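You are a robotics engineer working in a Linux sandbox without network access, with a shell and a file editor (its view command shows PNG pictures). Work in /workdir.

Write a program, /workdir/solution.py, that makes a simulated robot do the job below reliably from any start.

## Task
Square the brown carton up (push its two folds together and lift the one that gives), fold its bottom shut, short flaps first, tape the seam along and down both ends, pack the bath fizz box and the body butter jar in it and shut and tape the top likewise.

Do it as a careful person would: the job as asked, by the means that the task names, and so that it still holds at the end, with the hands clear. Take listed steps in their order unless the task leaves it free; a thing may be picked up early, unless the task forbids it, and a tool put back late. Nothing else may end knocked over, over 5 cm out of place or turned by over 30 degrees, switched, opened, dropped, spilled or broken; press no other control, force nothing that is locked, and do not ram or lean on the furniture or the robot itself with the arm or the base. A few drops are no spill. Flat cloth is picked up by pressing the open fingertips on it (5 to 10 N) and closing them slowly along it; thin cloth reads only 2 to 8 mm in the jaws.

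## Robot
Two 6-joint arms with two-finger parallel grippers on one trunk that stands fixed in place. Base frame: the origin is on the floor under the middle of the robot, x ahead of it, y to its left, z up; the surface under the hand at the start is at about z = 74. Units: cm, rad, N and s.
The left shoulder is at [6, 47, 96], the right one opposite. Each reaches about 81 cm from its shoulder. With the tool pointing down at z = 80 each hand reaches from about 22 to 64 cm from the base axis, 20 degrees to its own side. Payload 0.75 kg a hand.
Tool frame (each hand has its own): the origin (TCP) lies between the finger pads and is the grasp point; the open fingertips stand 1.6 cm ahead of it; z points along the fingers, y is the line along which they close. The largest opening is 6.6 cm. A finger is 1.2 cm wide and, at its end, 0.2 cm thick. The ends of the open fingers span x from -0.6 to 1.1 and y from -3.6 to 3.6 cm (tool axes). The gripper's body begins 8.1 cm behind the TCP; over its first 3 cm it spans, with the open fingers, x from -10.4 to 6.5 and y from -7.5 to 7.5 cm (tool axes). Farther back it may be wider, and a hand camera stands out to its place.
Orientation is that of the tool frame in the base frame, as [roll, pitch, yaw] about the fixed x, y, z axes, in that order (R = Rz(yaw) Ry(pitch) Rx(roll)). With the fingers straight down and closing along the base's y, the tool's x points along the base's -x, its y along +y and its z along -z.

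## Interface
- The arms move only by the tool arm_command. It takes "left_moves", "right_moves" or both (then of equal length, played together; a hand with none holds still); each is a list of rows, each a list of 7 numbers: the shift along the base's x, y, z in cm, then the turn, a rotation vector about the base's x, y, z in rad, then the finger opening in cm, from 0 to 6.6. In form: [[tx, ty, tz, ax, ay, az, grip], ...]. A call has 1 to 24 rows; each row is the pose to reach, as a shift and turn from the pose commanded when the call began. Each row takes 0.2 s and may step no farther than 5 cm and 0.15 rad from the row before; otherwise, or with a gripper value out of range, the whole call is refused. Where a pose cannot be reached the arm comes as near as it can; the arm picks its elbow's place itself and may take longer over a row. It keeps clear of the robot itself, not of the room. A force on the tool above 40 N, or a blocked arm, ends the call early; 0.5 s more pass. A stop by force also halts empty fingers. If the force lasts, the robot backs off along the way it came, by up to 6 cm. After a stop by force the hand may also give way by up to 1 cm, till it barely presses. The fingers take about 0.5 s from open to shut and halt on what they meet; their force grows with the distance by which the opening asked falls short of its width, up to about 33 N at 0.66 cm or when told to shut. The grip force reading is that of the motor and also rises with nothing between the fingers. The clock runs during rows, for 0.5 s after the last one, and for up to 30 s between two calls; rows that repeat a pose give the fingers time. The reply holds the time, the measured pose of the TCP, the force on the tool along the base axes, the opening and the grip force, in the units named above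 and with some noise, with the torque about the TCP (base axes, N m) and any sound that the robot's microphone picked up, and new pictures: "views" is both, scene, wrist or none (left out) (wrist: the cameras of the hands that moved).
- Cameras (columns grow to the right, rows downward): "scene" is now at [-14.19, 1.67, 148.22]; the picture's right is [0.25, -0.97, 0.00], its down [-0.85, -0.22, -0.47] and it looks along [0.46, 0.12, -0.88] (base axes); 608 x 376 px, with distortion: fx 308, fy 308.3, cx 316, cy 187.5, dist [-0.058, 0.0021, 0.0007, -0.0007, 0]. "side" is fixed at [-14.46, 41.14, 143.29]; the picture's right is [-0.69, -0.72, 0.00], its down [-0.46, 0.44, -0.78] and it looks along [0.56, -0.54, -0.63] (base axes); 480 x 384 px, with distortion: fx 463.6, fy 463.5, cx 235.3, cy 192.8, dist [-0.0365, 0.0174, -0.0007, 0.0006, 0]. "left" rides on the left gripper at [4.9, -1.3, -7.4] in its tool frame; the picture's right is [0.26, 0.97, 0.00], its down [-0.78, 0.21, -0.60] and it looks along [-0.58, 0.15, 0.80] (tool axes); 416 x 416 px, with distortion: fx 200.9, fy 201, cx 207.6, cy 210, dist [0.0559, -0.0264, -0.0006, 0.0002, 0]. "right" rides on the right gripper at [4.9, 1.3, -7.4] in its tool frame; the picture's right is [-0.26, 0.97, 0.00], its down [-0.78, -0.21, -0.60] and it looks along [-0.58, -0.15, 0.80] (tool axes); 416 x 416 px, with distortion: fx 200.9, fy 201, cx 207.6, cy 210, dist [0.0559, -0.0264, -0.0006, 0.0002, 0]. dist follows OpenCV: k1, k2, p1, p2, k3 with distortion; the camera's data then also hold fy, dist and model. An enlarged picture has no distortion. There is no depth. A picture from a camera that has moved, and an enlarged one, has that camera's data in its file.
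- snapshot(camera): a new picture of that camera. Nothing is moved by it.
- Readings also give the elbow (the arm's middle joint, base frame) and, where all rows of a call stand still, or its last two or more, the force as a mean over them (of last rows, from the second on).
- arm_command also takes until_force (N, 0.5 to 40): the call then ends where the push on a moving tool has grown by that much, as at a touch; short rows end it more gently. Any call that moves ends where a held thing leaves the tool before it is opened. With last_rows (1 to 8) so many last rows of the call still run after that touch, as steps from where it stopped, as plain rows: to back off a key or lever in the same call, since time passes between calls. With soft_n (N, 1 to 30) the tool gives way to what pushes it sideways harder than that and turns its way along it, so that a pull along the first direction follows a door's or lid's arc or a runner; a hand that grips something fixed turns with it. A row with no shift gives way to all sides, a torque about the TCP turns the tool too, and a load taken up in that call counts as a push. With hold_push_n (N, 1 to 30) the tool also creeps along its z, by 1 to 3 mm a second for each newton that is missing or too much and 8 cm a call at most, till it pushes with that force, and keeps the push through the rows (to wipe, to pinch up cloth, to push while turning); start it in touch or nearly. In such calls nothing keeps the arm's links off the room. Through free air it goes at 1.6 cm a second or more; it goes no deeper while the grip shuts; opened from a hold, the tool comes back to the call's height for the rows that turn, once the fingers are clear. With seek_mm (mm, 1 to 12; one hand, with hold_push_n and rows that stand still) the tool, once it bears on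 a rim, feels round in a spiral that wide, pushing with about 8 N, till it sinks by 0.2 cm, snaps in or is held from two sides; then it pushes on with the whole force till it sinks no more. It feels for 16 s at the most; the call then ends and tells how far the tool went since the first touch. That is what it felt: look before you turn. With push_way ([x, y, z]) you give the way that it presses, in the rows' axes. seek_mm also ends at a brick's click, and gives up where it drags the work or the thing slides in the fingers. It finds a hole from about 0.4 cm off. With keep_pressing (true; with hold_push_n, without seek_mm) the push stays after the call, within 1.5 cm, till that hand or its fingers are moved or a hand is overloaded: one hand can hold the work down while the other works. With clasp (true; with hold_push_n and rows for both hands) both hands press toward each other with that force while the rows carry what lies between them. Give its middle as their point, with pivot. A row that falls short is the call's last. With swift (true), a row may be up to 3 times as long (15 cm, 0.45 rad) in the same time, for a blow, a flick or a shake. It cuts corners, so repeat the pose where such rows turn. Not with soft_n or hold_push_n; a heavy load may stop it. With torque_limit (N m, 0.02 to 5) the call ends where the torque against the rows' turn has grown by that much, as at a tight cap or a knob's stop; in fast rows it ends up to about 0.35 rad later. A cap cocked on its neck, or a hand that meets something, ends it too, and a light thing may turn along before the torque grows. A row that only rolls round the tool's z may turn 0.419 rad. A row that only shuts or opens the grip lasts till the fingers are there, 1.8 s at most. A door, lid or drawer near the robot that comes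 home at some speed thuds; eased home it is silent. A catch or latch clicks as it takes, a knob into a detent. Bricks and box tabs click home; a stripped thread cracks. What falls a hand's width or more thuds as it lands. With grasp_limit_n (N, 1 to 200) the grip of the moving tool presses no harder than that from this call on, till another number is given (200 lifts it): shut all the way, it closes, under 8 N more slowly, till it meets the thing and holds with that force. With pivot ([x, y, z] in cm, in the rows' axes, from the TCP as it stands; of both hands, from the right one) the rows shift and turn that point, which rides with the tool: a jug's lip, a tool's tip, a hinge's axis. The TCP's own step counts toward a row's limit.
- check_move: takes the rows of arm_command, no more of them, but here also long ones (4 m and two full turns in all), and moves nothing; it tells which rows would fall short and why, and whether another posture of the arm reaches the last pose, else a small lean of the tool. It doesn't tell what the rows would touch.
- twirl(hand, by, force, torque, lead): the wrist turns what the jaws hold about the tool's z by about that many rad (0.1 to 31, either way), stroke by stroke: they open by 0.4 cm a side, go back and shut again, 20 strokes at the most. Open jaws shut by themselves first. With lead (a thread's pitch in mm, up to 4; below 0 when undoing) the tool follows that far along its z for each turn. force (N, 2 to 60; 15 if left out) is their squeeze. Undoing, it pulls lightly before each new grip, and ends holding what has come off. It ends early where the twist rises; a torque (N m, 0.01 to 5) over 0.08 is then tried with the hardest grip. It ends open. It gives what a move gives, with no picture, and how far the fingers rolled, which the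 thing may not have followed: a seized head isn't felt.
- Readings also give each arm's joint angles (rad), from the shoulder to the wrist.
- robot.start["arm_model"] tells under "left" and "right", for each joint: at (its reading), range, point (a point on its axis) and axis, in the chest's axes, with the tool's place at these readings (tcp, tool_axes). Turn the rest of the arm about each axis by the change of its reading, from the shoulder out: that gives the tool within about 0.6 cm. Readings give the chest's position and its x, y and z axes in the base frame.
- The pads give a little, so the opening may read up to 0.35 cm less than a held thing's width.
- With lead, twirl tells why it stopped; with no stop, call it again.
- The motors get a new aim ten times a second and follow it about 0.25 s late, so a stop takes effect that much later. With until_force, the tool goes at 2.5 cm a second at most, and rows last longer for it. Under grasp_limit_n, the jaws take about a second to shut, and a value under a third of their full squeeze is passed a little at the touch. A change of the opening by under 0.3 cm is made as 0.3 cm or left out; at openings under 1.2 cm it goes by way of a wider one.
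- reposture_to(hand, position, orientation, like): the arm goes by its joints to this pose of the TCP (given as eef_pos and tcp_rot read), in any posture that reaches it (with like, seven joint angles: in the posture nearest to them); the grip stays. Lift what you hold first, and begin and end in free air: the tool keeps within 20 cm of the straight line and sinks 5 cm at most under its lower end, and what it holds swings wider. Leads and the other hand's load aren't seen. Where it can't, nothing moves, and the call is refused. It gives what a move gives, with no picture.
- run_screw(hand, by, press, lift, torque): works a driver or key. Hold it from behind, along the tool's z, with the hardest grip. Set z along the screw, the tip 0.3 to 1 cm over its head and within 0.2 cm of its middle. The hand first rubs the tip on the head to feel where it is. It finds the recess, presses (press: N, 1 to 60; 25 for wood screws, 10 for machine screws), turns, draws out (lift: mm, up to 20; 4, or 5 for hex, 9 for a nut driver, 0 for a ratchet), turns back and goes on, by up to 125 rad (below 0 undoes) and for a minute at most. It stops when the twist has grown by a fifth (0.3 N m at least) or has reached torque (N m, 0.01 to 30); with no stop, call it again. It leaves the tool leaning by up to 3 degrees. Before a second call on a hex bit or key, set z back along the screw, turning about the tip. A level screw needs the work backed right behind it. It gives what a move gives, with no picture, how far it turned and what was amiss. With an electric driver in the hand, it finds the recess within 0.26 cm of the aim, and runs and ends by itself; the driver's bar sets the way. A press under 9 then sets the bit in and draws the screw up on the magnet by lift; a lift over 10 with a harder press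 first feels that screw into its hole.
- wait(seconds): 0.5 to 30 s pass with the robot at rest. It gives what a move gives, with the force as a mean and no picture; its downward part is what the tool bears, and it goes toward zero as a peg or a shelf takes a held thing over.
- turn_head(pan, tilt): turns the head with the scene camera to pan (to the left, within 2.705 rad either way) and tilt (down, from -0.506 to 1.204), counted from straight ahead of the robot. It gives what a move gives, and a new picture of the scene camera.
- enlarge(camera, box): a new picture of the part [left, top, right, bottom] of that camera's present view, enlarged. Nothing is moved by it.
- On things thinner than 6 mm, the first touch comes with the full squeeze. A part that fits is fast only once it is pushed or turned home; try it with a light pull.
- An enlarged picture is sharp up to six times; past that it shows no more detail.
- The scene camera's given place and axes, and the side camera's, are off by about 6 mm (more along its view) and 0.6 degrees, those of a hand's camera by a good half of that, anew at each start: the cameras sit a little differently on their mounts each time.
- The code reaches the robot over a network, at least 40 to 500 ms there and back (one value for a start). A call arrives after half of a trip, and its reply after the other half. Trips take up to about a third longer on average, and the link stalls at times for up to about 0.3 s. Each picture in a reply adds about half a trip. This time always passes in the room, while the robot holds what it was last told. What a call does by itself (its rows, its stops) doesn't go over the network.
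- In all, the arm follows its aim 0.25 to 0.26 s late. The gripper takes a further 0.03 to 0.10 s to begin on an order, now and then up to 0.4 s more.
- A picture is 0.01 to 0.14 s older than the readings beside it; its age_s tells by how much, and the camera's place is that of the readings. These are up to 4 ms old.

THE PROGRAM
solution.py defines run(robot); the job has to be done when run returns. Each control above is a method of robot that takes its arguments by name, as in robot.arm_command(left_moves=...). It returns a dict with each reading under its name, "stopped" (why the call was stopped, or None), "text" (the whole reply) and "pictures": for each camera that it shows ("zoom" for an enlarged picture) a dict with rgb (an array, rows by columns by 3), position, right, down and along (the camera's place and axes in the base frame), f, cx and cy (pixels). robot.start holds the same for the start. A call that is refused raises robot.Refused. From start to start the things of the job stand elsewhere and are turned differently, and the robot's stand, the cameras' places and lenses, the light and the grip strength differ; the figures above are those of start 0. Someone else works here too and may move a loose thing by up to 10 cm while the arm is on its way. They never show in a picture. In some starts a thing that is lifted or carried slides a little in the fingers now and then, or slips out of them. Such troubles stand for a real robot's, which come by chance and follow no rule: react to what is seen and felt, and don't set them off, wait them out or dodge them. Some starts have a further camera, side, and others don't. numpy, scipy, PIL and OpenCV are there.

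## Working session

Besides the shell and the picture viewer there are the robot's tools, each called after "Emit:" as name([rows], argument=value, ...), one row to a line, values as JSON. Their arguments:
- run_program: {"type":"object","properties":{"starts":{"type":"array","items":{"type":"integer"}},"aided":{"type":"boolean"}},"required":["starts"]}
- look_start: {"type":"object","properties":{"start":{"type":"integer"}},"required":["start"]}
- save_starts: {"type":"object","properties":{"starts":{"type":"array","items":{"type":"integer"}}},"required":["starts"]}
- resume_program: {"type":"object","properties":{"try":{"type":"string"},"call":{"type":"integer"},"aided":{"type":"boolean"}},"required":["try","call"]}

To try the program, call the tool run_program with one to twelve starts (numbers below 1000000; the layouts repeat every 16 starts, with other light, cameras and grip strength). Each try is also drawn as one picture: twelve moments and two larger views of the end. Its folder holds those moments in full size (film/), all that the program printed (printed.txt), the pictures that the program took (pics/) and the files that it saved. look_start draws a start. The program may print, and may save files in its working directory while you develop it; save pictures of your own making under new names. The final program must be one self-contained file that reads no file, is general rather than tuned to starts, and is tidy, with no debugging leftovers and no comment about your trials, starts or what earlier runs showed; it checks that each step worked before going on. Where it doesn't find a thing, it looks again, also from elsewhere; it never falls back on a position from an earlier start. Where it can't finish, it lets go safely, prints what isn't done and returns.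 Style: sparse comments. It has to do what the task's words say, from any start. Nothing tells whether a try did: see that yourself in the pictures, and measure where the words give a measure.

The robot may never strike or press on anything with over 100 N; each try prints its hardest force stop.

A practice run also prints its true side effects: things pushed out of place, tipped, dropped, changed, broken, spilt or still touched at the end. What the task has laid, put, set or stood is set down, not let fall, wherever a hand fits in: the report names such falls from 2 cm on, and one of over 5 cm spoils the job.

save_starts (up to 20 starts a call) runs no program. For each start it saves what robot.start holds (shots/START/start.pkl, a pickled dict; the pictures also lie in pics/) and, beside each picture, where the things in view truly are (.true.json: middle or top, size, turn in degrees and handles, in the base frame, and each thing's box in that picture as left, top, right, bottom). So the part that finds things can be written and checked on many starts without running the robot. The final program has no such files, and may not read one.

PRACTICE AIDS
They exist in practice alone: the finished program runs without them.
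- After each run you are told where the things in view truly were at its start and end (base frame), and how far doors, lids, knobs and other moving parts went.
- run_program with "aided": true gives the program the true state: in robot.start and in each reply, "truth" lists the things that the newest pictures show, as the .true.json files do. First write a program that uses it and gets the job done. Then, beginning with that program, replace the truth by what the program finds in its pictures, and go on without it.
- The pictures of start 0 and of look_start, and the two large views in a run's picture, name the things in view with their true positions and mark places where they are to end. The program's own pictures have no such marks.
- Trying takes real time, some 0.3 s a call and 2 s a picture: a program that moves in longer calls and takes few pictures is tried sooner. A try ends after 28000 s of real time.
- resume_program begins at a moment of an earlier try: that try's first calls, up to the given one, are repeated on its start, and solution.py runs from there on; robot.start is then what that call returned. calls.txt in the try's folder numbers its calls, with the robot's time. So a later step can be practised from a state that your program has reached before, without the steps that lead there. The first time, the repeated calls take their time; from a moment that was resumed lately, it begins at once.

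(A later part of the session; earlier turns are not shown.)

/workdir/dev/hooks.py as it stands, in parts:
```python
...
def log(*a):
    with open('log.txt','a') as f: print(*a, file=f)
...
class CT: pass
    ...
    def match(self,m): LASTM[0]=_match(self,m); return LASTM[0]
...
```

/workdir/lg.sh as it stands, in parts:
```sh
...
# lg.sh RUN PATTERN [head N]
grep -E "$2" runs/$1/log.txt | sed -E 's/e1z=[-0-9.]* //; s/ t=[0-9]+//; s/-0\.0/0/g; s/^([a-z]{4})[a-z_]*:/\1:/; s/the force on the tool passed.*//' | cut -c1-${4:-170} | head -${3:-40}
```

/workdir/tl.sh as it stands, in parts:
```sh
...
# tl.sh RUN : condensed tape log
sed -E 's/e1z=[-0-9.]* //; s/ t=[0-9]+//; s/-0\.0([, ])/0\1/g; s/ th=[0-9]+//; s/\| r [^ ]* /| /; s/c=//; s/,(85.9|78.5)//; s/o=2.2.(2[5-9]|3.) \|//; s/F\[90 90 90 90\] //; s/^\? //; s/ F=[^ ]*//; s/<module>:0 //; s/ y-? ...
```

View /workdir/runs/067_start16/film.png

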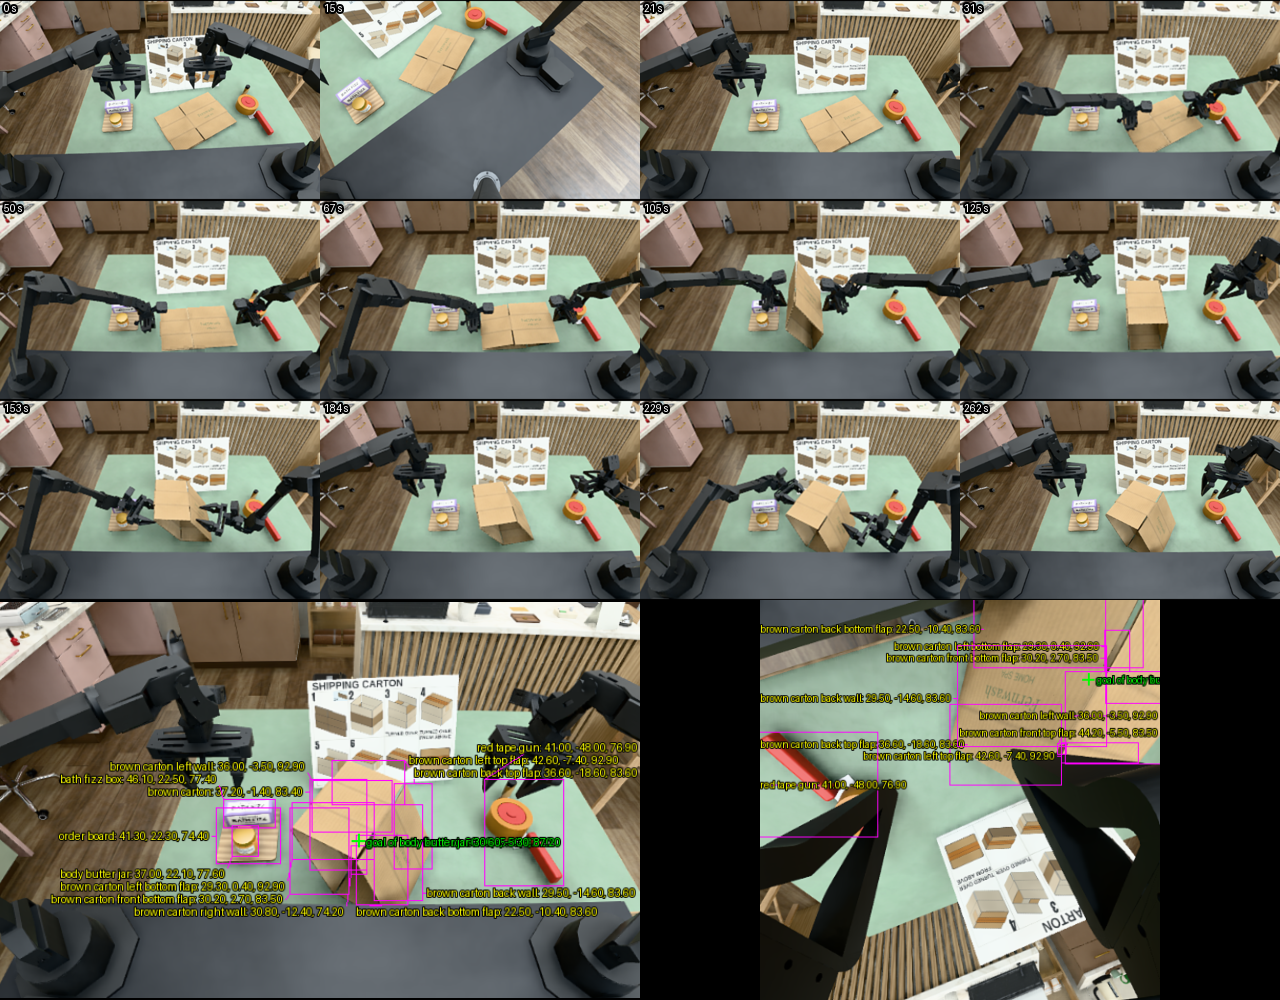

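```bash
cd /workdir && grep -l "clasp" dev/*.py; cat > ro.py <<'EOF'
#!/usr/bin/env python3
import sys,re,glob
for d in sys.argv[2:]:
  for f in sorted(glob.glob(f'/workdir/runs/{d}*/log.txt')):
    L=open(f).read().split('\n'); print(f.split('/')[3]); out=[]; on=False; last=None
    for l in L:
        if l.startswith('== '): on=sys.argv[1] in l
        if not on: continue
        if l.startswith('squeeze'): last=l; continue
        if l.startswith('SEE carton roll_over:3') and '_over:3 ' not in l: out.append('   see '+' '.join(l.split()[3:6])); continue
        if l.startswith('RETRY'): out.append('  RETRY')
        m=re.match(r'roll_over:(\d+)',l)
        if not m or int(m.group(1))<26: continue
        for x in ([last] if last else [])+[l]:
            e=re.findall(r'e=(\S+) F=(\S+)',x); 
            if len(e)<2: continue
            E=[[float(v) for v in a.split(',')] for a,b in e]; F=[[float(v) for v in b.split(',')] for a,b in e]
            c=re.search(r'c=(\S+) y(\S+) th=(\S+)',x); p=re.search(r'pitch=(\S+)',x)
            out.append(f"  {x.split()[0][-5:]} {c.group(1) if c else ''} y{c.group(2) if c else ''} th{c.group(3) if c else ''} p{p.group(1) if p else '-'} pinch={E[0][1]-E[1][1]:.1f} dx={E[0][0]:.1f},{E[1][0]:.1f} F={F[0][1]:.0f},{F[1][1]:.0f}")
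        last=None
    print('\n'.join(o for o in out if ':46' not in o and ':47' not in o))
EOF
chmod +x ro.py; ./ro.py stand_up 067_start17 067_start19 067_start25 067_start26 067_start28
```

```text
dev/e10.py
dev/e11.py
dev/e17.py
dev/e9.py
067_start17
  eze:3 35.5,-7.3,84.9 y2 th89 p- pinch=0.8 dx=0.4,0.5 F=22,-16
  er:29 35.4,-7.3,87.3 y2 th92 p- pinch=0.9 dx=0.3,0.4 F=2,-8
  er:31 34.8,-7.3,91.0 y-7 th92 p-30 pinch=1.1 dx=0.5,0.6 F=9,-8
  er:31 33.5,-7.1,90.7 y-7 th92 p-59 pinch=1.3 dx=0.5,0.6 F=16,-9
  er:31 32.0,-6.3,85.9 y-13 th89 p- pinch=1.1 dx=0.9,0.4 F=13,-13
  er:34 32.1,-6.2,85.9 y-13 th89 p- pinch=1.0 dx=1.2,0.4 F=18,-15
   see 32,-6,-13,-2,0,0,0,0 err 0.2,0.1,0.0,0.6
  er:45 32.0,-6.3,85.9 y-13 th88 p- pinch=0.1 dx=0.0,-0.0 F=-8,4
067_start19
  eze:3 35.3,-6.7,84.8 y-7 th87 p- pinch=0.6 dx=0.7,0.2 F=14,-15
  er:29 35.2,-6.6,87.5 y-6 th88 p- pinch=0.7 dx=0.5,0.3 F=-1,-3
  er:31 34.5,-6.1,92.9 y-3 th83 p-29 pinch=0.8 dx=0.9,0.1 F=7,-6
  er:31 33.8,-5.5,94.2 y-11 th85 p-58 pinch=0.9 dx=0.8,0.0 F=13,-7
  er:31 33.6,-5.2,89.1 y-14 th89 p-75 pinch=0.9 dx=0.6,0.0 F=12,-13
  er:34 33.7,-5.2,88.5 y-15 th89 p-74 pinch=0.9 dx=0.7,0.1 F=11,-11
  er:34 33.7,-5.2,88.2 y-15 th89 p-74 pinch=0.9 dx=0.7,0.1 F=12,-10
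  er:34 33.8,-5.2,87.7 y-15 th89 p-74 pinch=0.8 dx=0.8,0.1 F=13,-12
  er:34 33.9,-5.2,87.5 y-15 th89 p-75 pinch=0.9 dx=0.9,0.1 F=13,-13
  er:34 33.9,-5.2,87.3 y-14 th89 p-76 pinch=0.9 dx=0.9,0.2 F=12,-11
   see 34,-7,-25,6,0,0,0,0 err 0.4,-1.5,-10.2,5.3
  er:43 32.0,-4.8,87.3 y-8 th80 p-77 pinch=0.7 dx=0.7,0.0 F=12,-13
   see 33,-6,-12,-2,0,0,0,0 err 0.9,-1.6,-3.5,-8.0
  er:43 31.7,-4.3,87.3 y-10 th83 p-77 pinch=0.8 dx=0.7,0.2 F=10,-11
   see 32,-6,-12,-3,0,0,0,0 err 0.6,-1.9,-1.7,-3.4
  er:43 31.9,-4.1,87.3 y-12 th87 p-77 pinch=0.8 dx=0.8,0.1 F=12,-11
   see 32,-6,-21,-0,0,0,0,0 err 0.6,-1.8,-9.2,-3.3
  er:43 32.2,-4.3,87.3 y-7 th86 p-77 pinch=0.9 dx=1.1,0.2 F=10,-11
  er:45 31.5,-4.0,85.9 y-5 th86 p- pinch=0.0 dx=-0.1,0.1 F=-7,3
  RETRY
  eze:3 31.9,-3.3,85.9 y-4 th84 p- pinch=0.8 dx=0.7,0.1 F=15,-16
  er:29 31.8,-3.2,88.6 y-4 th85 p- pinch=0.8 dx=0.5,0.1 F=4,-7
  er:31 32.0,-3.8,88.9 y-7 th86 p- pinch=0.8 dx=0.4,0.1 F=11,-2
  er:31 32.2,-4.4,89.1 y-11 th86 p- pinch=0.7 dx=0.4,-0.0 F=12,-2
  er:31 32.5,-4.9,87.3 y-14 th86 p-88 pinch=0.6 dx=0.4,-0.1 F=11,-2
  er:34 32.6,-4.9,86.7 y-14 th86 p-88 pinch=0.5 dx=0.5,-0.1 F=11,-8
  er:34 32.5,-5.0,86.4 y-13 th86 p-88 pinch=0.5 dx=0.5,-0.1 F=10,-7
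  er:34 32.6,-4.9,86.1 y-14 th86 p- pinch=0.5 dx=0.5,-0.1 F=10,-7
  er:34 32.6,-5.0,85.9 y-13 th85 p- pinch=0.6 dx=0.7,0.0 F=13,-9
   see 33,-5,-13,-6,0,0,0,0 err 0.1,0.1,-0.0,1.4
  er:43 32.5,-6.1,85.9 y-14 th92 p- pinch=0.6 dx=0.7,0.2 F=15,-10
   see 33,-6,-14,1,0,0,0,0 err 0.1,0.1,0.0,-1.3
  er:45 32.5,-6.2,85.9 y-14 th92 p- pinch=0.0 dx=-0.2,-0.1 F=-7,3
067_start25
  eze:3 36.0,-7.1,84.8 y2 th89 p- pinch=0.5 dx=0.2,0.3 F=18,-13
  er:29 35.8,-7.1,87.6 y1 th91 p- pinch=0.4 dx=0.1,0.1 F=-2,-3
  er:31 34.9,-6.6,92.9 y-4 th92 p-30 pinch=0.5 dx=0.4,0.1 F=6,-4
  er:31 34.3,-6.2,93.8 y-7 th93 p-60 pinch=0.6 dx=0.4,0.1 F=12,-7
  er:31 33.8,-6.1,88.4 y-12 th94 p- pinch=0.7 dx=0.5,0.1 F=12,-7
  er:34 33.9,-6.1,87.9 y-13 th94 p- pinch=0.7 dx=0.7,0.2 F=14,-9
  er:34 33.9,-6.0,87.5 y-13 th95 p- pinch=0.7 dx=0.6,0.2 F=12,-7
  er:34 33.8,-6.0,87.1 y-14 th95 p- pinch=0.7 dx=0.7,0.1 F=14,-9
  er:34 33.8,-6.0,86.6 y-14 th95 p- pinch=0.7 dx=0.6,0.1 F=11,-8
  er:34 33.9,-6.0,86.2 y-14 th96 p- pinch=0.8 dx=0.7,0.2 F=14,-10
  er:34 33.9,-6.0,85.9 y-15 th96 p- pinch=0.7 dx=0.7,0.1 F=14,-9
  er:34 33.9,-6.0,85.9 y-15 th96 p- pinch=0.7 dx=0.7,0.1 F=16,-12
   see 34,-6,-15,5,0,0,0,0 err 0.1,0.0,-0.3,-0.7
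  er:43 32.5,-6.0,85.9 y-16 th92 p- pinch=0.8 dx=0.9,0.2 F=16,-12
   see 33,-6,-16,2,0,0,0,0 err 0.0,0.1,-0.3,-0.3
  er:43 32.4,-6.1,85.9 y-13 th90 p- pinch=0.8 dx=0.9,0.2 F=15,-10
   see 32,-6,-13,-1,0,0,0,0 err 0.1,0.1,-0.0,0.7
  er:45 32.4,-6.2,85.9 y-13 th90 p- pinch=0.1 dx=-0.1,0.0 F=-8,3
067_start26
  eze:3 35.7,-7.7,84.9 y-5 th91 p- pinch=0.8 dx=0.8,0.4 F=16,-14
  er:29 35.6,-7.6,87.6 y-5 th91 p- pinch=0.9 dx=0.6,0.3 F=2,-7
  er:31 35.0,-7.1,92.4 y-10 th84 p-30 pinch=0.5 dx=0.5,0.1 F=4,-3
  er:31 34.3,-6.6,92.8 y-9 th78 p-60 pinch=0.4 dx=0.3,-0.1 F=8,-4
  er:31 33.8,-6.0,87.1 y-12 th76 p-88 pinch=0.4 dx=0.3,0.0 F=8,-7
  er:34 33.7,-6.0,86.5 y-12 th76 p-87 pinch=0.3 dx=0.4,-0.0 F=8,-4
  er:34 33.8,-6.0,86.1 y-12 th76 p-88 pinch=0.3 dx=0.4,-0.0 F=9,-7
  er:34 33.8,-6.0,86.0 y-12 th76 p- pinch=0.3 dx=0.5,0.0 F=9,-4
  er:34 33.8,-6.1,85.9 y-12 th76 p- pinch=0.3 dx=0.5,0.1 F=9,-6
   see 34,-6,-12,-15,0,0,0,0 err 0.0,-0.0,0.5,0.6
  er:43 32.8,-6.0,85.9 y-13 th89 p- pinch=0.5 dx=0.6,0.1 F=15,-10
   see 33,-6,-13,-2,0,0,0,0 err -0.0,-0.0,0.1,1.0
  er:45 32.8,-6.0,85.9 y-13 th89 p- pinch=-0.1 dx=-0.1,0.0 F=-6,4
067_start28
  eze:3 35.3,-7.2,84.9 y-0 th90 p- pinch=0.6 dx=0.2,0.3 F=18,-12
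  er:29 35.1,-7.2,87.5 y-0 th91 p- pinch=0.5 dx=0.1,0.2 F=-3,-2
  er:31 34.4,-6.8,92.4 y-7 th90 p-30 pinch=0.6 dx=0.3,0.3 F=5,-3
  er:31 33.6,-6.3,93.2 y-9 th89 p-59 pinch=0.7 dx=0.5,0.2 F=12,-5
  er:31 32.8,-6.0,87.8 y-13 th88 p-87 pinch=0.6 dx=0.3,0.0 F=10,-9
  er:34 33.0,-6.0,87.3 y-13 th87 p-87 pinch=0.6 dx=0.6,0.1 F=12,-9
  er:34 33.0,-6.0,86.8 y-13 th86 p-86 pinch=0.5 dx=0.6,0.0 F=12,-8
  er:34 33.0,-6.0,86.4 y-13 th86 p-87 pinch=0.6 dx=0.6,0.0 F=10,-9
  er:34 33.0,-6.0,86.2 y-13 th86 p-88 pinch=0.5 dx=0.7,-0.0 F=7,-6
   see 33,-6,-12,-4,0,0,0,0 err 0.3,0.4,0.6,-0.1
  er:43 32.1,-6.5,86.2 y-15 th92 p-88 pinch=0.6 dx=0.4,0.1 F=12,-9
   see 32,-6,-14,2,0,0,0,0 err 0.3,0.3,0.5,1.0
  er:43 32.3,-6.3,86.2 y-15 th89 p-88 pinch=0.6 dx=0.6,0.2 F=10,-8
   see 33,-6,-14,-0,0,0,0,0 err 0.3,0.4,0.6,-1.0
  er:45 32.3,-6.3,85.9 y-15 th89 p- pinch=0.1 dx=-0.0,0.1 F=-8,4
```

```bash
cd /workdir && for s in 17 25 19; do echo "--- $s"; grep -B14 -m1 "^RETRY.*\|xxxx" /dev/null; awk '/^== (7|17) /{p=1} /^== (8|18) /{p=0} p' runs/067_start$s/log.txt | grep -B12 -m1 "^RETRY" | sed -E 's/e1z=[-0-9.]* //; s/ t=[0-9]+//; s/-0\.0([, ])/0\1/g; s/\| r [^ ]* /| /; s/,(85.9|78.5)//; s/o=2.2.(2[5-9]|3.) \|//; s/F\[90 90 90 90\] //; s/ F=[^ ]*//; s/ +roller / r /; s/heard=//; s/lean=/L/' | cut -c1-170; done
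```

```text
--- 17
tape:50 c=36.3,-4.7 y-16 th=91 F[88 90 90 90] | e=0.2,0.0,0.0 r 14.0,0.4,-4.6 d=-0.2,0.1,0.4 L3 T=-0.02 f=-0,-0,-11 
tape:52 c=36.3,-4.7 y-16 th=91 F[88 90 90 90] | e=0.8,-0.8,0 o=2.3/30 | r 12.1,0.1,-5.1 d=1.7,0.1,0.1 L8 T=-0.83 f=17,13,-2  rip
tape:52 c=36.3,-4.7 y-16 th=91 F[88 90 90 90] | e=0.7,-0.4,0.4 o=2.3/30 | r 12.1,0.4,-2.4 d=1.8,-0.1,0.1 L8 T=-0.80 f=3,-0,-13  snap, rip
tape:52 c=36.3,-4.7 y-16 th=91 F[88 90 90 90] | e=0.8,-0.9,-0.2 o=2.3/30 | r 12.1,-0.1,-3.1 d=1.9,0.2,0.0 L8 T=-0.63 f=17,15,-3 
tape:52 c=36.3,-4.7 y-16 th=91 F[88 90 90 90] | e=0.6,-0.2,0.9 o=2.3/30 | r 11.6,1.0,1.0 d=2.0,0.3,0.1 L8 T=-0.63 f=4,-0,-10 
tape:52 c=36.3,-4.7 y-16 th=91 F[88 90 90 90] | e=0.9,-0.9,0.8 o=2.3/30 | r 11.6,0.4,0.9 d=2.0,0.3,0.0 L9 T=-0.72 f=17,15,5  rip
tape:53 c=36.3,-4.7 y-16 th=91 F[88 90 90 90] | e=0.1,0.1,0.3 r 11.8,0.5,4.2 d=0.2,0.3,0.2 L7 T=-0.02 f=0,1,-13 
SEE held_gun tape:54  err -0.8,-0.2,-0.6 grip -1.3,0.1,0.1 rot 0,-1,-2 m=0.72,0.03,0.00
tape:55 c=36.3,-4.7 y-16 th=91 F[88 90 90 90] | e=-0.2,0.1,-0.3 r 10.6,-0.1,3.6 d=1.1,-0.1,0.5 L6 T=-0.03 f=12,18,0 
tape:56 c=36.3,-4.7 y-16 th=91 | e=0.6,-0.4,0.1 r 11.8,-0.3,0.6 d=0.9,-0.2,0.6 L6 T=-0.33 f=5,3,4 
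tape:56 c=36.3,-4.7 y-16 th=91 | e=1.2,-1.1,0 o=2.3/30 | r 12.1,-0.8,-0.5 d=2.6,0.0,0.5 L12 T=-1.25 f=19,14,-0  rip
tape:56 c=35.9,-4.7 y-15 th=91 | e=2.1,-1.5,0.4 o=2.7/30 | r 12.3,-3.5,-0.5 d=5.1,-2.4,1.0 L21 T=-1.97 f=23,14,-2 
RETRY Traceback (most recent call last):
--- 25
tape:50 c=32.6,-6.0 y-16 th=92 F[90 88 90 -] | e=-0.1,0.1,-0.5 r 13.5,0.4,-5.2 d=-0.2,0,0.3 L1 T=0.19 f=10,12,0 
tape:50 c=32.6,-6.0 y-16 th=92 F[90 88 90 -] | e=0.2,0,-0.3 r 13.8,0.4,-5.0 d=-0.3,0.0,0.4 L1 T=0.01 f=0,1,-11 
tape:52 c=32.6,-6.0 y-16 th=92 F[90 88 90 -] | e=0.9,-0.6,-0.2 r 12.0,0.3,-5.3 d=1.3,0.1,0.0 L6 T=-0.81 f=16,14,-1 
tape:52 c=32.6,-6.0 y-16 th=92 F[90 88 90 -] | e=0.9,-0.5,-0.1 r 12.2,0.3,-3.0 d=1.5,0.0,0.0 L7 T=-1.03 f=7,2,-12  rip
tape:52 c=32.6,-6.0 y-16 th=92 F[90 88 90 -] | e=0.8,-0.5,0.1 r 12.1,0.3,0.2 d=1.5,0,0 L7 T=-0.90 f=1,-7,-11  rip
tape:52 c=32.6,-6.0 y-17 th=92 F[90 88 90 -] | e=1.0,-0.7,-0.2 r 12.1,0.2,-0.2 d=1.4,0.0,0 L7 T=-0.74 f=17,15,2 
tape:53 c=32.6,-6.0 y-16 th=92 F[90 88 90 -] | e=0.0,0.2,-0.3 r 11.5,0.1,3.6 d=0.1,-0.1,0.0 L5 T=0.04 f=1,2,-11 
SEE held_gun tape:54  err -0.6,0,-0.3 grip 0.1,0.0,-0.4 rot -1,0,-2 m=0.61,0.01,0.00
tape:55 c=32.6,-6.0 y-16 th=92 F[90 88 90 -] | e=0.0,0.2,-0.4 r 10.6,0.2,3.3 d=0.8,0.1,0.3 L4 T=0.15 f=13,17,4 
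tape:56 c=32.6,-6.0 y-16 th=92 F[90 90 90 -] | e=0.4,-0.3,0.5 r 11.8,0.2,0.8 d=0.7,0.2,0.4 L5 T=-0.31 f=13,14,6  rip
tape:56 c=32.6,-6.0 y-17 th=92 F[90 90 90 -] | e=1.1,-0.8,-0.1 o=2.3/33 | r 12.2,-0.3,-0.9 d=2.6,0.2,0.2 L12 T=-0.99 f=17,15,1  rip
tape:56 c=31.4,-6.8 y-23 th=92 F[90 90 90 -] | e=2.3,-1.4,0.3 o=2.7/33 | r 12.7,-0.6,-0.9 d=5.0,-1.8,0.6 L19 T=-1.86 f=19,15,1 
RETRY Traceback (most recent call last):
--- 19
tape:50 c=33.7,-5.7 y-16 th=92 F[90 81 90 90] | e=-0.2,0.1,-0.5 r 13.3,0.5,-5.2 d=-0.6,0.3,0.4 L1 T=0.02 f=-8,-10,-10 
tape:50 c=33.7,-5.7 y-16 th=92 F[90 81 90 90] | e=0.0,0.2,0.3 r 14.0,1.0,-4.4 d=-0.3,0.3,0.3 L2 T=-0.05 f=-6,-5,-9 
tape:52 c=33.7,-5.7 y-16 th=92 F[90 81 90 90] | e=1.3,-0.7,-0.1 r 12.1,0.7,-5.2 d=0.7,0.2,0.1 L4 T=-1.00 f=19,16,-0 
tape:52 c=33.7,-5.7 y-16 th=92 F[90 81 90 90] | e=1.0,-0.7,-0.2 r 11.9,0.2,-3.1 d=0.6,0.2,0.1 L4 T=-1.00 f=6,-0,-13  rip
tape:52 c=33.7,-5.7 y-16 th=92 F[90 81 90 90] | e=0.9,-0.7,0.4 r 12.0,0.3,0.5 d=0.9,0,0.1 L5 T=-0.86 f=-7,-15,-12  rip
tape:52 c=33.7,-5.7 y-16 th=92 F[90 81 90 90] | e=1.2,-0.7,0.0 r 12.1,0.2,0.1 d=0.9,-0.2,0.1 L5 T=-0.83 f=19,16,4 
tape:53 c=33.7,-5.7 y-16 th=92 F[90 81 90 90] | e=0.1,0.0,-0.3 r 11.9,0.2,3.6 d=0.0,0.1,0.1 L5 T=0.02 f=0,1,-12 
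SEE held_gun tape:54  err -0.5,-0.1,-0.2 grip -0.9,0.1,0 rot 1,-1,-1 m=0.72,0.01,0.01
tape:55 c=33.7,-5.7 y-16 th=92 F[90 81 90 90] | e=-0.1,0.0,-0.7 r 10.4,0.2,3.0 d=0.6,0.2,0.3 L3 T=0.20 f=14,20,7 
tape:56 c=33.7,-5.7 y-16 th=92 F[90 81 90 90] | e=0.6,-0.3,0.2 r 12.1,0.2,0.4 d=0.6,0.1,0.2 L5 T=-0.37 f=14,16,6 
tape:56 c=33.7,-5.7 y-16 th=92 F[90 81 90 90] | e=1.4,-0.8,-0.1 o=2.3/33 | r 12.1,-0.1,-0.9 d=2.1,0.3,0.1 L10 T=-0.92 f=19,16,3 
tape:56 c=33.2,-6.1 y-19 th=92 F[90 81 90 90] | e=2.6,-1.7,0.3 o=2.6/33 | r 12.4,-1.7,-1.2 d=4.3,-1.7,0.4 L18 T=-2.11 f=24,16,1 
RETRY Traceback (most recent call last):
```

```bash
cd /workdir && cat runs/067_start*/log.txt | grep "^SEE held_gun" | awk '{k=$3; a[k]=a[k] " " $5} END{for(k in a) print k, a[k]}' | sed 's/-0\.0/0/g; s/0\.0/0/g'; echo; for s in 26 28 17; do echo "-- $s"; grep -E "^tape:5[56] " runs/067_start$s/log.txt | sed -E 's/.* roller //; s/ d=[^ ]*//; s/ f=[^ ]*//; s/lean=/L/; s/heard=//' | paste - - - - | cut -c1-200; done
```

```text
tape:66  0.8,-0.3,-0.5 0,0.2,0.7 -0.2,0.2,0.6 -0.1,0.3,0.6 0.8,0.3,0.1 0.4,0.5,-0.4 -0.2,0.4,0 1.9,0.4,1.2 0.4,0.1,1.4 0.2,0,1.5 0.2,0.2,1.7
tape:48  0.3,-0.2,-0.2 0.3,-0.2,-0.2 0.4,-0.3,-0.1 0.3,-0.2,-0.2 0.2,0.1,-0.1 0.2,0,-0.2 0,0.2,-0.2 0.2,0.1,-0.2 0.2,0,-0.3 0.3,-0.1,-0.3 0.3,0.3,-0.2 0.3,0.1,-0.3 0.2,0,-0.3 0.3,0,-0.3 0.3,-0.1,-0.2
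tape:50  0,-0.1,-0.4 0.2,-0.3,-0.4 0.7,-0.2,-0.3 0.6,-0.3,-0.3 0.4,-0.2,-0.2 0.2,0.1,-0.3 0.5,0.4,-0.2 -0.1,-0.2,-0.2 -0.7,-0.3,-0.5 -0.4,-0.3,-0.7 0.1,0.1,-0.4 0.5,-0.2,-0.3 -0.6,0.1,-0.3 -0.5,-0.1,-0.1 -0.1,0,-0.2
tape:72  0.4,0.2,-0.2 0.3,-0.3,-0.1 0.3,0,-0.2 0.2,0.1,-0.1 0.3,-0.1,-0.2 0.2,0.1,-0.2 0.2,0.2,-0.3 0.3,-0.2,-0.3 0.2,0,-0.2 0.2,0.2,-0.2 0.3,-0.3,-0.1
tape:54  -0.3,-0.1,-0.3 -0.8,-0.2,-0.6 -0.3,0,-0.4 -0.5,-0.1,-0.2 -0.4,-0.1,-0.2 -0.6,0,-0.3 -0.6,0.1,-0.2 -0.2,0.1,-0.3 -0.9,-0.2,-0.6 -1.0,-0.2,-0.8 -0.4,0.1,-0.5 -0.3,-0.1,-0.6 -0.2,-0.1,-0.5 -0.3,-0.2,-0.4 -0.5,-0.1,-0.4

-- 26
10.3,0.3,4.3 L6 T=-0.08 	10.8,0.6,1.6 L6 T=0.02 	7.9,0.7,1.8 L5 T=0.22  rip	3.0,0.6,1.8 L4 T=0.26  rip
10.9,-0.1,4.2 L7 T=0.19 	11.6,0.2,1.0 L7 T=-0.06 	11.2,-0.1,1.1 L11 T=-0.71 	3.2,-0.0,1.7 L4 T=0.12  rip
-- 28
10.5,-0.2,3.9 L5 T=-0.18 	11.2,-0.0,1.5 L4 T=-0.02 	11.5,-0.2,1.0 L11 T=-0.71 	1.9,0.0,1.7 L-0 T=0.35  rip
10.2,0.3,3.6 L4 T=-0.11 	10.3,0.4,1.7 L2 T=0.26  rip	7.4,-0.0,1.7 L1 T=0.36  rip	2.2,-0.1,1.7 L-0 T=0.43  rip
10.0,0.2,3.8 L3 T=-0.16 	10.3,0.4,1.7 L1 T=0.38 	7.8,0.3,1.7 L2 T=0.03  rip	2.3,-0.1,1.8 L-0 T=0.37  rip
10.0,0.2,3.7 L3 T=-0.14 	10.0,0.1,1.7 L1 T=0.40  rip	7.6,-0.1,1.7 L2 T=0.31  rip	2.3,0.1,1.7 L-0 T=0.28  rip
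10.1,0.2,3.5 L3 T=0.01 	11.7,0.4,0.8 L4 T=-0.23  rip	12.2,0.7,-0.8 L10 T=-0.96  rip	12.5,-1.8,-1.1 L19 T=-2.12 
-- 17
10.0,-0.2,4.1 L3 T=-0.12 	10.4,0.2,1.8 L3 T=0.32  rip	7.3,0.1,1.8 L2 T=0.33  rip	2.7,0.6,1.7 L1 T=0.33  rip
10.6,-0.1,3.6 L6 T=-0.03 	11.8,-0.3,0.6 L6 T=-0.33 	12.1,-0.8,-0.5 L12 T=-1.25  rip	12.3,-3.5,-0.5 L21 T=-1.97 
10.1,0.4,3.8 L4 T=-0.13 	9.9,0.4,1.7 L1 T=0.34  rip	7.1,-0.0,1.7 L1 T=0.30  rip	2.3,-0.1,1.7 L0 T=0.31  rip
```

```bash
cd /workdir && awk '/^== 17 /{p=1} p' runs/067_start28/log.txt | awk '/^RETRY/{n++} n<1' | grep -v "^take_gun\|^swing_gun" | sed -E 's/e1z=[-0-9.]* //; s/ t=[0-9]+//; s/-0\.0([, ])/0\1/g; s/\| r [^ ]* /| /; s/,(85.9|78.5)//; s/o=2.[23].(2[5-9]|3.) \|//; s/F\[90 90 90 90\] //; s/ F=[^ ]*//; s/ +roller / r /; s/heard=//; s/lean=/L/' | cut -c1-150; grep "SEE taped" runs/067_start*/log.txt
```

```text
== 17 tape
SEE gun take_gun:4  err 0.0,0.2,0.0,-0.6 m=0.85,0.04,-0.19
SEE gun_stays take_gun:13 True err  m=0.82,0.04,-0.17
SEE carton pin:2 33,-3,-20,0,90,87,90,90 err 0.0,0.0,0.4,-2.5 F0,-1,nan,0 m=0.52,0.00,0.00
SEE carton pin:9 33,-3,-20,0,90,90,90,90 err 0.0,0.0,0.3,-2.5 F-0,2,nan,0 m=0.52,0.00,0.00
tape:47 c=32.9,-2.7 y-20 th=88 F[90 88 90 90] | e=-0.2,0,0.1 r 11.5,-23.4,13.5 d=-0.4,0.5,0.9 L2 T=0.28 f=11,6,4 
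SEE held_gun tape:48  err 0.3,0.1,-0.3 grip 0.5,0,0 rot 0,2,-0 m=0.65,0.02,-0.04
tape:49 c=32.9,-2.7 y-20 th=88 F[90 88 90 90] | e=-0.1,0,-0.5 r 14.0,-0.3,-5.4 d=-0.3,-0.2,-0.1 L1 T=0.37 f=-8,-14,-5 
tape:50 c=32.9,-2.7 y-20 th=88 F[90 88 90 90] | e=0.1,0.2,-0.1 r 14.3,0.2,-5.0 d=-0.4,-0.2,-0.1 L2 T=-0.18 f=-6,-7,-9 
SEE held_gun tape:50  err 0.5,-0.2,-0.3 grip 0.1,0,-0.3 rot 1,2,-0 m=0.51,0.02,-0.05
tape:50 c=32.9,-2.7 y-20 th=88 F[90 88 90 90] | e=0.0,0.1,0.0 r 13.6,0.7,-4.7 d=-0.4,0.1,0.3 L1 T=-0.06 f=-9,-14,-7 
tape:50 c=32.9,-2.7 y-20 th=88 F[90 88 90 90] | e=-0.2,0,-0.6 r 13.2,0.4,-5.2 d=-0.5,0.2,0.4 L1 T=0.21 f=9,14,-3 
tape:52 c=32.9,-2.7 y-20 th=88 F[90 88 90 90] | e=1.1,-0.7,-0.1 r 12.0,0.4,-5.2 d=1.1,0.1,0.1 L6 T=-0.89 f=16,16,-2  rip
tape:52 c=32.9,-2.7 y-20 th=88 F[90 88 90 90] | e=1.0,-0.6,-0.1 r 12.0,0.7,-3.0 d=1.2,0.3,0.0 L6 T=-1.00 f=6,1,-15  rip, snap, rip
tape:52 c=32.9,-2.7 y-20 th=88 F[90 88 90 90] | e=1.1,-0.6,-0.1 r 12.2,0.6,0 d=1.3,0.2,0 L7 T=-1.01 f=6,-0,-12  rip
tape:53 c=32.9,-2.7 y-20 th=88 F[90 88 90 90] | e=0.2,0.0,-0.3 r 11.3,0.2,3.6 d=-0.2,0.2,0.1 L5 T=0.01 f=-0,0,-12 
SEE held_gun tape:54  err -0.3,-0.1,-0.6 grip -0.5,0.0,-0.2 rot 1,1,-2 m=0.56,0.03,-0.00
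tape:55 c=32.9,-2.7 y-20 th=88 F[90 88 90 90] | e=0.0,0.1,-0.3 r 10.2,0.3,3.6 d=0.4,0.3,0.5 L4 T=-0.11 f=8,17,-1 
tape:56 c=32.9,-2.7 y-20 th=88 | e=0.2,0.1,1.1 r 10.3,0.4,1.7 d=0.1,-0.4,0.6 L2 T=0.26 f=4,6,12  rip
tape:56 c=32.9,-2.7 y-20 th=88 | e=0.2,-0.1,1.8 r 7.4,0,1.7 d=-0.2,-0.8,0.6 L1 T=0.36 f=8,12,9  rip
tape:56 c=32.9,-2.7 y-20 th=88 | e=0.1,0,1.8 r 2.2,-0.1,1.7 d=-0.1,-1.0,0.6 L-0 T=0.43 f=6,12,9  rip
tape:59 c=32.9,-2.7 y-20 th=88 | l -7.0,-0.1,2.7 e=-0.4,-0.1,0 | r 2.2,-0.1,1.7 d=-0.1,-1.1,0.6 L-0 T=0.42 f=7,13,8 
tape:60 c=32.9,-2.7 y-20 th=88 | l 0.9,5.4,2.7 e=-0.1,0.1,-0.3 | r 2.2,-0.1,1.7 d=-0.1,-1.1,0.6 L-0 T=0.37 f=6,12,8 
tape:61 c=32.9,-2.7 y-20 th=88 | l 1.3,5.2,0.7 e=0.2,-0.2,1.8 | r 2.0,0.3,1.8 d=-0.2,-0.6,0.6 L-0 T=0.34 f=7,13,8 
tape:62 c=32.9,-2.7 y-20 th=88 | e=0.2,-0.1,1.8 r -4.2,0.2,1.8 d=-0.4,-0.7,0.6 L1 T=0.29 f=5,10,6  rip, rip
tape:62 c=32.9,-2.7 y-20 th=88 | e=0.3,-0.1,1.9 r -10.1,0.1,1.7 d=-0.5,-0.9,0.4 L5 T=-0.01 f=2,12,6  rip, rip
tape:63 c=32.9,-2.8 y-20 th=88 | e=0.3,0.1,0.2 r -14.7,-1.1,1.6 d=-1.0,-1.4,-0.2 L29 T=0.19 f=8,-13,-6 
tape:65 c=32.9,-2.8 y-20 th=88 | e=0.1,0.2,0.5 r -14.6,-0.5,0.2 d=-0.6,-1.0,-0.8 L41 T=0.21 f=9,-13,-4 
tape:66 c=32.9,-2.8 y-20 th=88 | e=0.1,0.1,0.1 r -14.3,-0.7,-0.2 d=-0.4,-0.9,-0.8 L41 T=-0.28 f=-1,2,2 
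SEE held_gun tape:66  err 0.4,0.1,1.4 grip 0.0,0.1,-0.3 rot 2,-1,-0 m=0.38,0.02,0.07
tape:66 c=32.9,-2.8 y-20 th=88 | e=0,0,-0.3 r -14.0,-0.6,-2.0 d=-0.4,-0.1,-1.3 L39 T=0.21 f=-11,16,-6 
tape:66 c=32.9,-2.8 y-20 th=88 | e=0.0,-0.1,-0.1 r -13.8,-0.6,-1.8 d=-0.5,-0.1,-1.4 L39 T=0.28 f=-10,16,-5 
tape:67 c=33.0,-2.8 y-20 th=88 | e=-0.9,0,0.2 r -12.2,-0.8,-2.3 d=-1.5,-0.1,-1.9 L34 T=0.86 f=-13,13,-3  snap
tape:67 c=33.0,-2.8 y-20 th=88 | e=-0.9,0,0.3 r -12.1,-0.7,-2.2 d=-1.5,-0.1,-1.9 L34 T=0.88 f=-15,13,-3 
tape:67 c=33.0,-2.8 y-20 th=88 | e=-1.2,0.6,1.8 r -12.1,-0.6,-2.3 d=-1.2,-1.3,-1.8 L36 T=0.33 f=-12,1,15  rip, snap, rip, snap
tape:67 c=33.0,-2.8 y-20 th=88 | e=-1.6,0.6,2.0 r -12.0,-0.6,-2.2 d=-1.4,-1.3,-1.8 L35 T=0.66 f=-15,9,6  rip, snap
tape:67 c=33.0,-2.8 y-20 th=88 | e=-1.8,1.3,4.1 r -12.2,-0.7,-2.3 d=-1.2,-2.9,-1.7 L36 T=0.22 f=-14,1,27 
tape:67 c=33.0,-2.8 y-20 th=88 | e=-2.4,1.2,4.2 r -12.1,-0.5,-2.2 d=-1.2,-2.5,-1.7 L35 T=0.31 f=-19,8,16 
tape:68 c=33.0,-2.8 y-20 th=88 | e=0.1,-0.1,-0.1 r -15.7,-0.7,2.8 d=-0.6,-0.5,-1.1 L33 T=0.29 f=-0,1,-12  rip, snap
tape:69 c=33.0,-2.8 y-20 th=88 | l 1.1,5.7,9.0 e=0.3,0.2,0.0 | r -15.7,-0.7,2.9 d=-0.5,-0.5,-1.0 L33 T=0.13 f=-3,3,-10 
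tape:70 c=33.0,-2.8 y-20 th=88 | l -12.8,19.8,23.4 e=-0.1,0.3,0.4 | r -15.7,-0.7,2.9 d=-0.5,-0.5,-1.1 L33 T=0.13 f=-2,3,-10 
tape:71 c=33.0,-2.8 y-20 th=88 | e=-0.1,0.2,0.1 r 3.6,-19.4,12.5 d=-0.3,0.3,-0.2 L-1 T=-0.19 f=-8,-7,-12 
SEE held_gun tape:72  err 0.2,0.0,-0.2 grip -0.4,0.0,0.1 rot 0,-1,-1 m=0.63,0.01,-0.03
SEE carton tape:73 33,-3,-20,0,88,83,90,90 err 0.0,0.0,0.6,-2.4 F-3,-7,0,0 m=0.97,0.01,0.01
runs/067_start17/log.txt:SEE taped tape:75 True err  m=0.92,0.01,0.00
runs/067_start17/log.txt:SEE taped tape:75 True err  m=0.98,0.01,0.00
runs/067_start19/log.txt:SEE taped tape:75 True err  m=0.95,0.01,0.00
runs/067_start25/log.txt:SEE taped tape:75 True err  m=0.96,0.01,0.01
runs/067_start25/log.txt:SEE taped tape:75 True err  m=0.98,0.02,0.01
runs/067_start26/log.txt:SEE taped tape:75 True err  m=0.97,0.02,0.04
runs/067_start26/log.txt:SEE taped tape:75 True err  m=0.98,0.01,0.09
runs/067_start28/log.txt:SEE taped tape:75 True err  m=0.96,0.02,0.00
```

```bash
cd /workdir && cat > mv.py <<'EOF'
#!/usr/bin/env python3
"""mv.py RUN.. : where the standing carton moved"""
import sys,re,glob
for d in sys.argv[1:]:
  for f in sorted(glob.glob(f'/workdir/runs/{d}*/log.txt')):
    out=[]; last=None; st=0
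    for l in open(f):
        if l.startswith('== '): st=int(l.split()[1])
        m=re.match(r'(\S+) t=\d+ c=([-\d.]+),([-\d.]+),\S+ y(\S+) th=(\S+)',l)
        if not m or st<2: continue
        c=[float(x) for x in m.groups()[1:]]
        if st in(2,9): last=c; continue
        if last and (abs(c[0]-last[0])+abs(c[1]-last[1])>0.7 or abs(c[2]-last[2])>2.5):
            out.append(f"{st}.{m.group(1)[:4]+m.group(1)[m.group(1).rfind('_' if '_' in m.group(1) else ':'):]} {c[0]-last[0]:.1f},{c[1]-last[1]:.1f},{c[2]-last[2]:.0f}>{c[0]:.0f}"); last=c
    print(f.split('/')[3],' | '.join(out))
EOF
chmod +x mv.py; ./mv.py 067; ./ro.py turn_over 067_start17 067_start25 067_start26 067_start28 | cut -c1-100
```

```text
067_start16 
067_start17 4.fold_flaps:10 0.5,0.1,-5>32 | 5.fold_flap:10 0.5,0.4,4>33 | 5.fold_flap:12 0.2,0.6,4>33 | 5.fold_flap:18 -0.5,-0.2,0>33 | 7.tape:61 -0.1,-0.7,0>33 | 7.tape:69 0.4,0.6,0>33 | 11.rele:2 -0.4,-0.6,-1>36 | 15.fold_flap:12 0.3,0.1,3>36
067_start19 4.fold_flaps:10 0.9,0.1,-6>33 | 5.fold_flap:10 0.5,0.3,0>34 | 5.fold_flap:13 0.2,0.6,2>34 | 6.fold_flap:9 -0.4,-0.5,1>34 | 7.tape:56 -0.5,-0.4,-2>33 | 7.tape:67 1.5,-0.3,4>35 | 7.tape:67 0.7,-0.2,2>35
067_start25 4.fold_flaps:8 -0.7,-0.3,-2>32 | 4.fold_flaps:10 1.1,0.4,-3>33 | 7.tape:56 -1.4,-0.7,-5>31 | 7.tape:67 0.8,-0.2,2>32 | 11.rele:2 -0.3,-0.5,0>36 | 12.pick:14 0.1,-0.8,1>37
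067_start26 5.fold_flap:10 0.2,0.7,0>33 | 5.fold_flap:12 0.2,0.6,3>33 | 7.tape:61 -0.1,-0.7,0>33 | 11.pack:17 -2.7,0.7,-2>34 | 12.pack:17 -0.4,0.3,1>34 | 12.rele:2 0.3,0.4,1>34 | 14.fold_flaps:10 0.5,-0.3,1>35
067_start28 5.fold_flap:10 -0.4,1.1,-2>32 | 5.fold_flap:13 0.3,0.9,2>32 | 5.fold_flap:18 -0.4,-0.6,2>32 | 6.fold_flap:5 0.0,-0.6,3>32 | 7.tape:67 0.3,-0.5,0>32 | 11.pack:17 -1.8,0.7,1>33 | 14.fold_flaps:8 -0.4,0.8,1>32 | 17.pin::7 0.7,-0.5,0>33 | 17.pin::7 0.6,-0.6,1>34
067_start17
  eze:3 33.1,-5.3,85.9 y-9 th91 p- pinch=1.1 dx=0.8,0.1 F=20,-19
  er:29 32.8,-5.1,87.8 y-6 th91 p-82 pinch=1.1 dx=0.7,0.2 F=10,-5
  er:31 33.5,-5.0,91.9 y-8 th91 p-60 pinch=1.1 dx=0.7,0.4 F=9,-7
  er:31 34.5,-4.7,91.2 y170 th91 p-30 pinch=1.2 dx=0.8,0.4 F=16,-9
  er:31 35.0,-4.7,86.1 y164 th91 p- pinch=1.1 dx=1.0,0.0 F=15,-13
  er:31 35.4,-4.5,86.2 y160 th91 p29 pinch=1.2 dx=0.8,0.3 F=15,-6
  er:31 34.9,-4.0,83.5 y-13 th91 p59 pinch=1.1 dx=0.7,-0.1 F=14,-12
  er:31 36.2,-4.0,78.5 y-18 th91 p- pinch=0.2 dx=1.2,-0.2 F=22,-12
  er:34 36.4,-4.2,78.5 y-18 th91 p- pinch=0.2 dx=1.5,-0.0 F=15,-15
   see 36,-4,-18,0,0,0,0,0 err 0.1,0.0,0.0,-1.4
  er:45 36.4,-4.2,78.5 y-18 th91 p- pinch=-0.1 dx=0.1,-0.0 F=-8,5
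067_start25
  eze:3 32.6,-6.0,85.9 y-23 th91 p- pinch=1.1 dx=1.4,-0.1 F=22,-20
  er:29 32.1,-5.9,87.8 y-22 th91 p-87 pinch=1.2 dx=1.1,-0.4 F=10,-6
  er:31 33.5,-6.1,92.4 y-22 th91 p-59 pinch=1.4 dx=1.0,0.2 F=9,-10
  er:31 35.0,-6.1,93.2 y161 th91 p-30 pinch=1.2 dx=1.5,0.1 F=11,-15
  er:31 36.4,-6.4,88.8 y163 th91 p- pinch=1.2 dx=1.1,0.2 F=14,-12
  er:31 37.7,-6.7,89.2 y165 th91 p30 pinch=1.1 dx=0.5,0.0 F=10,-10
  er:31 39.4,-7.0,86.1 y-21 th91 p60 pinch=1.0 dx=0.9,0.0 F=14,-10
  er:31 38.7,-6.3,78.5 y-21 th91 p- pinch=1.0 dx=1.4,-0.0 F=21,-13
  er:34 38.9,-6.5,78.5 y-21 th91 p- pinch=0.8 dx=1.7,-0.0 F=17,-14
   see 39,-7,-21,0,0,0,0,0 err 0.2,-0.1,-0.1,-1.4
  er:43 37.9,-6.1,78.5 y-18 th91 p- pinch=0.9 dx=1.9,-0.1 F=15,-15
   see 38,-6,-18,0,0,0,0,0 err 0.2,-0.1,-0.1,-1.4
  er:43 37.6,-6.0,78.5 y-17 th91 p- pinch=0.8 dx=1.9,-0.1 F=14,-12
   see 38,-6,-17,0,0,0,0,0 err 0.2,-0.1,-0.1,-1.5
  er:43 37.2,-6.0,78.5 y-17 th91 p- pinch=0.9 dx=2.0,-0.1 F=16,-15
   see 37,-6,-17,0,0,0,0,0 err 0.1,-0.0,-0.1,-1.5
  er:45 36.8,-6.2,78.5 y-17 th92 p- pinch=-0.1 dx=-0.0,0.1 F=-9,4
067_start26
  eze:3 33.9,-4.6,85.9 y-10 th89 p- pinch=1.4 dx=1.2,0.4 F=22,-21
  er:29 33.6,-4.5,87.7 y-9 th89 p-87 pinch=1.5 dx=0.9,0.2 F=13,-10
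  er:31 34.5,-4.5,92.3 y-12 th89 p-60 pinch=1.4 dx=1.1,0.4 F=10,-8
  er:31 35.3,-4.3,92.0 y162 th89 p-30 pinch=1.3 dx=1.1,0.2 F=16,-9
  er:31 36.0,-4.3,87.1 y160 th89 p- pinch=1.1 dx=1.1,0.2 F=13,-14
  er:31 36.4,-4.2,87.1 y155 th89 p29 pinch=1.2 dx=0.9,0.2 F=12,-4
  er:31 36.3,-3.7,84.8 y-14 th89 p59 pinch=1.2 dx=0.8,0.1 F=13,-12
  er:31 36.8,-3.4,78.5 y-19 th89 p- pinch=1.0 dx=1.4,0.0 F=20,-10
  er:34 37.0,-3.5,78.5 y-19 th89 p- pinch=0.9 dx=1.6,0.2 F=23,-15
   see 37,-4,-19,0,0,0,0,0 err -0.0,-0.1,-0.2,-1.2
  er:45 36.9,-3.6,78.5 y-19 th89 p- pinch=-0.2 dx=0.1,-0.1 F=-7,4
067_start28
  eze:3 32.6,-5.2,85.9 y-12 th87 p- pinch=1.2 dx=0.9,0.2 F=21,-20
  er:29 32.2,-5.2,87.5 y-10 th87 p-81 pinch=1.2 dx=0.8,0.2 F=10,-7
  er:31 32.9,-5.0,92.6 y-11 th87 p-60 pinch=1.1 dx=0.6,0.4 F=8,-5
  er:31 34.0,-4.7,93.1 y169 th87 p-30 pinch=1.2 dx=0.7,0.4 F=16,-7
  er:31 35.6,-4.8,89.0 y165 th87 p- pinch=1.1 dx=0.8,0.3 F=15,-13
  er:31 36.9,-4.8,89.3 y162 th87 p30 pinch=1.0 dx=0.7,0.1 F=13,-5
  er:31 37.9,-4.6,86.2 y-18 th87 p60 pinch=1.0 dx=0.7,-0.0 F=14,-11
  er:31 38.6,-4.1,78.5 y-20 th87 p- pinch=1.0 dx=0.6,-0.2 F=14,-8
  er:34 38.6,-4.1,78.5 y-20 th87 p- pinch=1.1 dx=0.5,-0.1 F=14,-9
  er:34 38.6,-4.2,78.5 y-21 th87 p- pinch=1.1 dx=0.5,-0.0 F=14,-10
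   see 39,-4,-21,0,0,0,0,0 err 0.1,0.1,0.1,-2.6
  er:43 38.6,-4.5,78.6 y-18 th87 p- pinch=1.0 dx=0.7,-0.1 F=6,-11
   see 39,-4,-18,0,0,0,0,0 err 0.1,0.1,-0.0,-2.6
  er:43 38.6,-4.5,78.7 y-18 th87 p- pinch=1.0 dx=0.6,0.1 F=8,-12
   see 39,-4,-18,0,0,0,0,0 err 0.1,0.1,0.2,-2.6
  er:43 38.5,-4.7,78.5 y-18 th87 p- pinch=1.0 dx=0.7,-0.0 F=7,-12
   see 38,-5,-18,0,0,0,0,0 err 0.0,0.1,0.1,-2.6
  er:43 38.4,-2.8,78.5 y1 th87 p- pinch=0.4 dx=0.1,0.3 F=3,-8
  er:45 38.4,-2.7,78.5 y0 th87 p- pinch=0.0 dx=-0.1,0.1 F=-6,6
  RETRY
  eze:3 38.4,-2.6,78.7 y-1 th87 p88 pinch=1.8 dx=0.4,0.6 F=20,-18
  er:29 38.5,-2.8,79.0 y-0 th87 p86 pinch=1.8 dx=0.6,0.5 F=9,-8
  er:31 38.0,-2.9,79.1 y-3 th87 p86 pinch=1.8 dx=0.7,0.6 F=18,-7
  er:31 37.5,-3.0,79.1 y-6 th87 p85 pinch=1.8 dx=0.8,0.5 F=17,-6
  er:31 37.0,-3.1,79.1 y-9 th87 p86 pinch=1.9 dx=0.9,0.5 F=18,-7
  er:31 36.5,-3.1,79.1 y-12 th87 p86 pinch=1.8 dx=0.9,0.3 F=18,-7
  er:31 35.9,-3.1,78.9 y-16 th87 p87 pinch=1.8 dx=1.0,0.3 F=18,-5
  er:31 35.5,-2.7,78.5 y-20 th87 p- pinch=1.7 dx=1.2,0.1 F=16,-6
  er:34 35.5,-2.7,78.5 y-21 th87 p- pinch=1.6 dx=1.2,0.0 F=17,-14
  er:34 35.5,-2.7,78.5 y-21 th87 p- pinch=1.7 dx=1.2,0.0 F=16,-12
   see 36,-3,-21,0,0,0,0,0 err 0.1,0.1,0.1,-2.6
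  er:43 35.3,-3.7,78.5 y-18 th87 p- pinch=1.6 dx=1.2,0.2 F=19,-11
   see 35,-4,-18,0,0,0,0,0 err 0.1,0.0,-0.0,-2.6
  er:43 35.4,-3.6,78.7 y-17 th87 p- pinch=1.7 dx=1.1,0.3 F=16,-11
   see 36,-3,-17,0,0,0,0,0 err 0.2,0.1,0.2,-2.6
  er:43 34.9,-2.5,78.8 y-27 th87 p88 pinch=1.5 dx=1.2,0.2 F=11,-10
   see 35,-2,-26,0,0,0,0,0 err 0.2,0.2,1.1,-2.6
  er:43 34.7,-4.0,78.8 y-23 th87 p87 pinch=1.4 dx=1.0,0.0 F=16,-8
  er:45 34.7,-4.2,78.5 y-23 th87 p- pinch=0.2 dx=-0.1,0.0 F=-11,3
```

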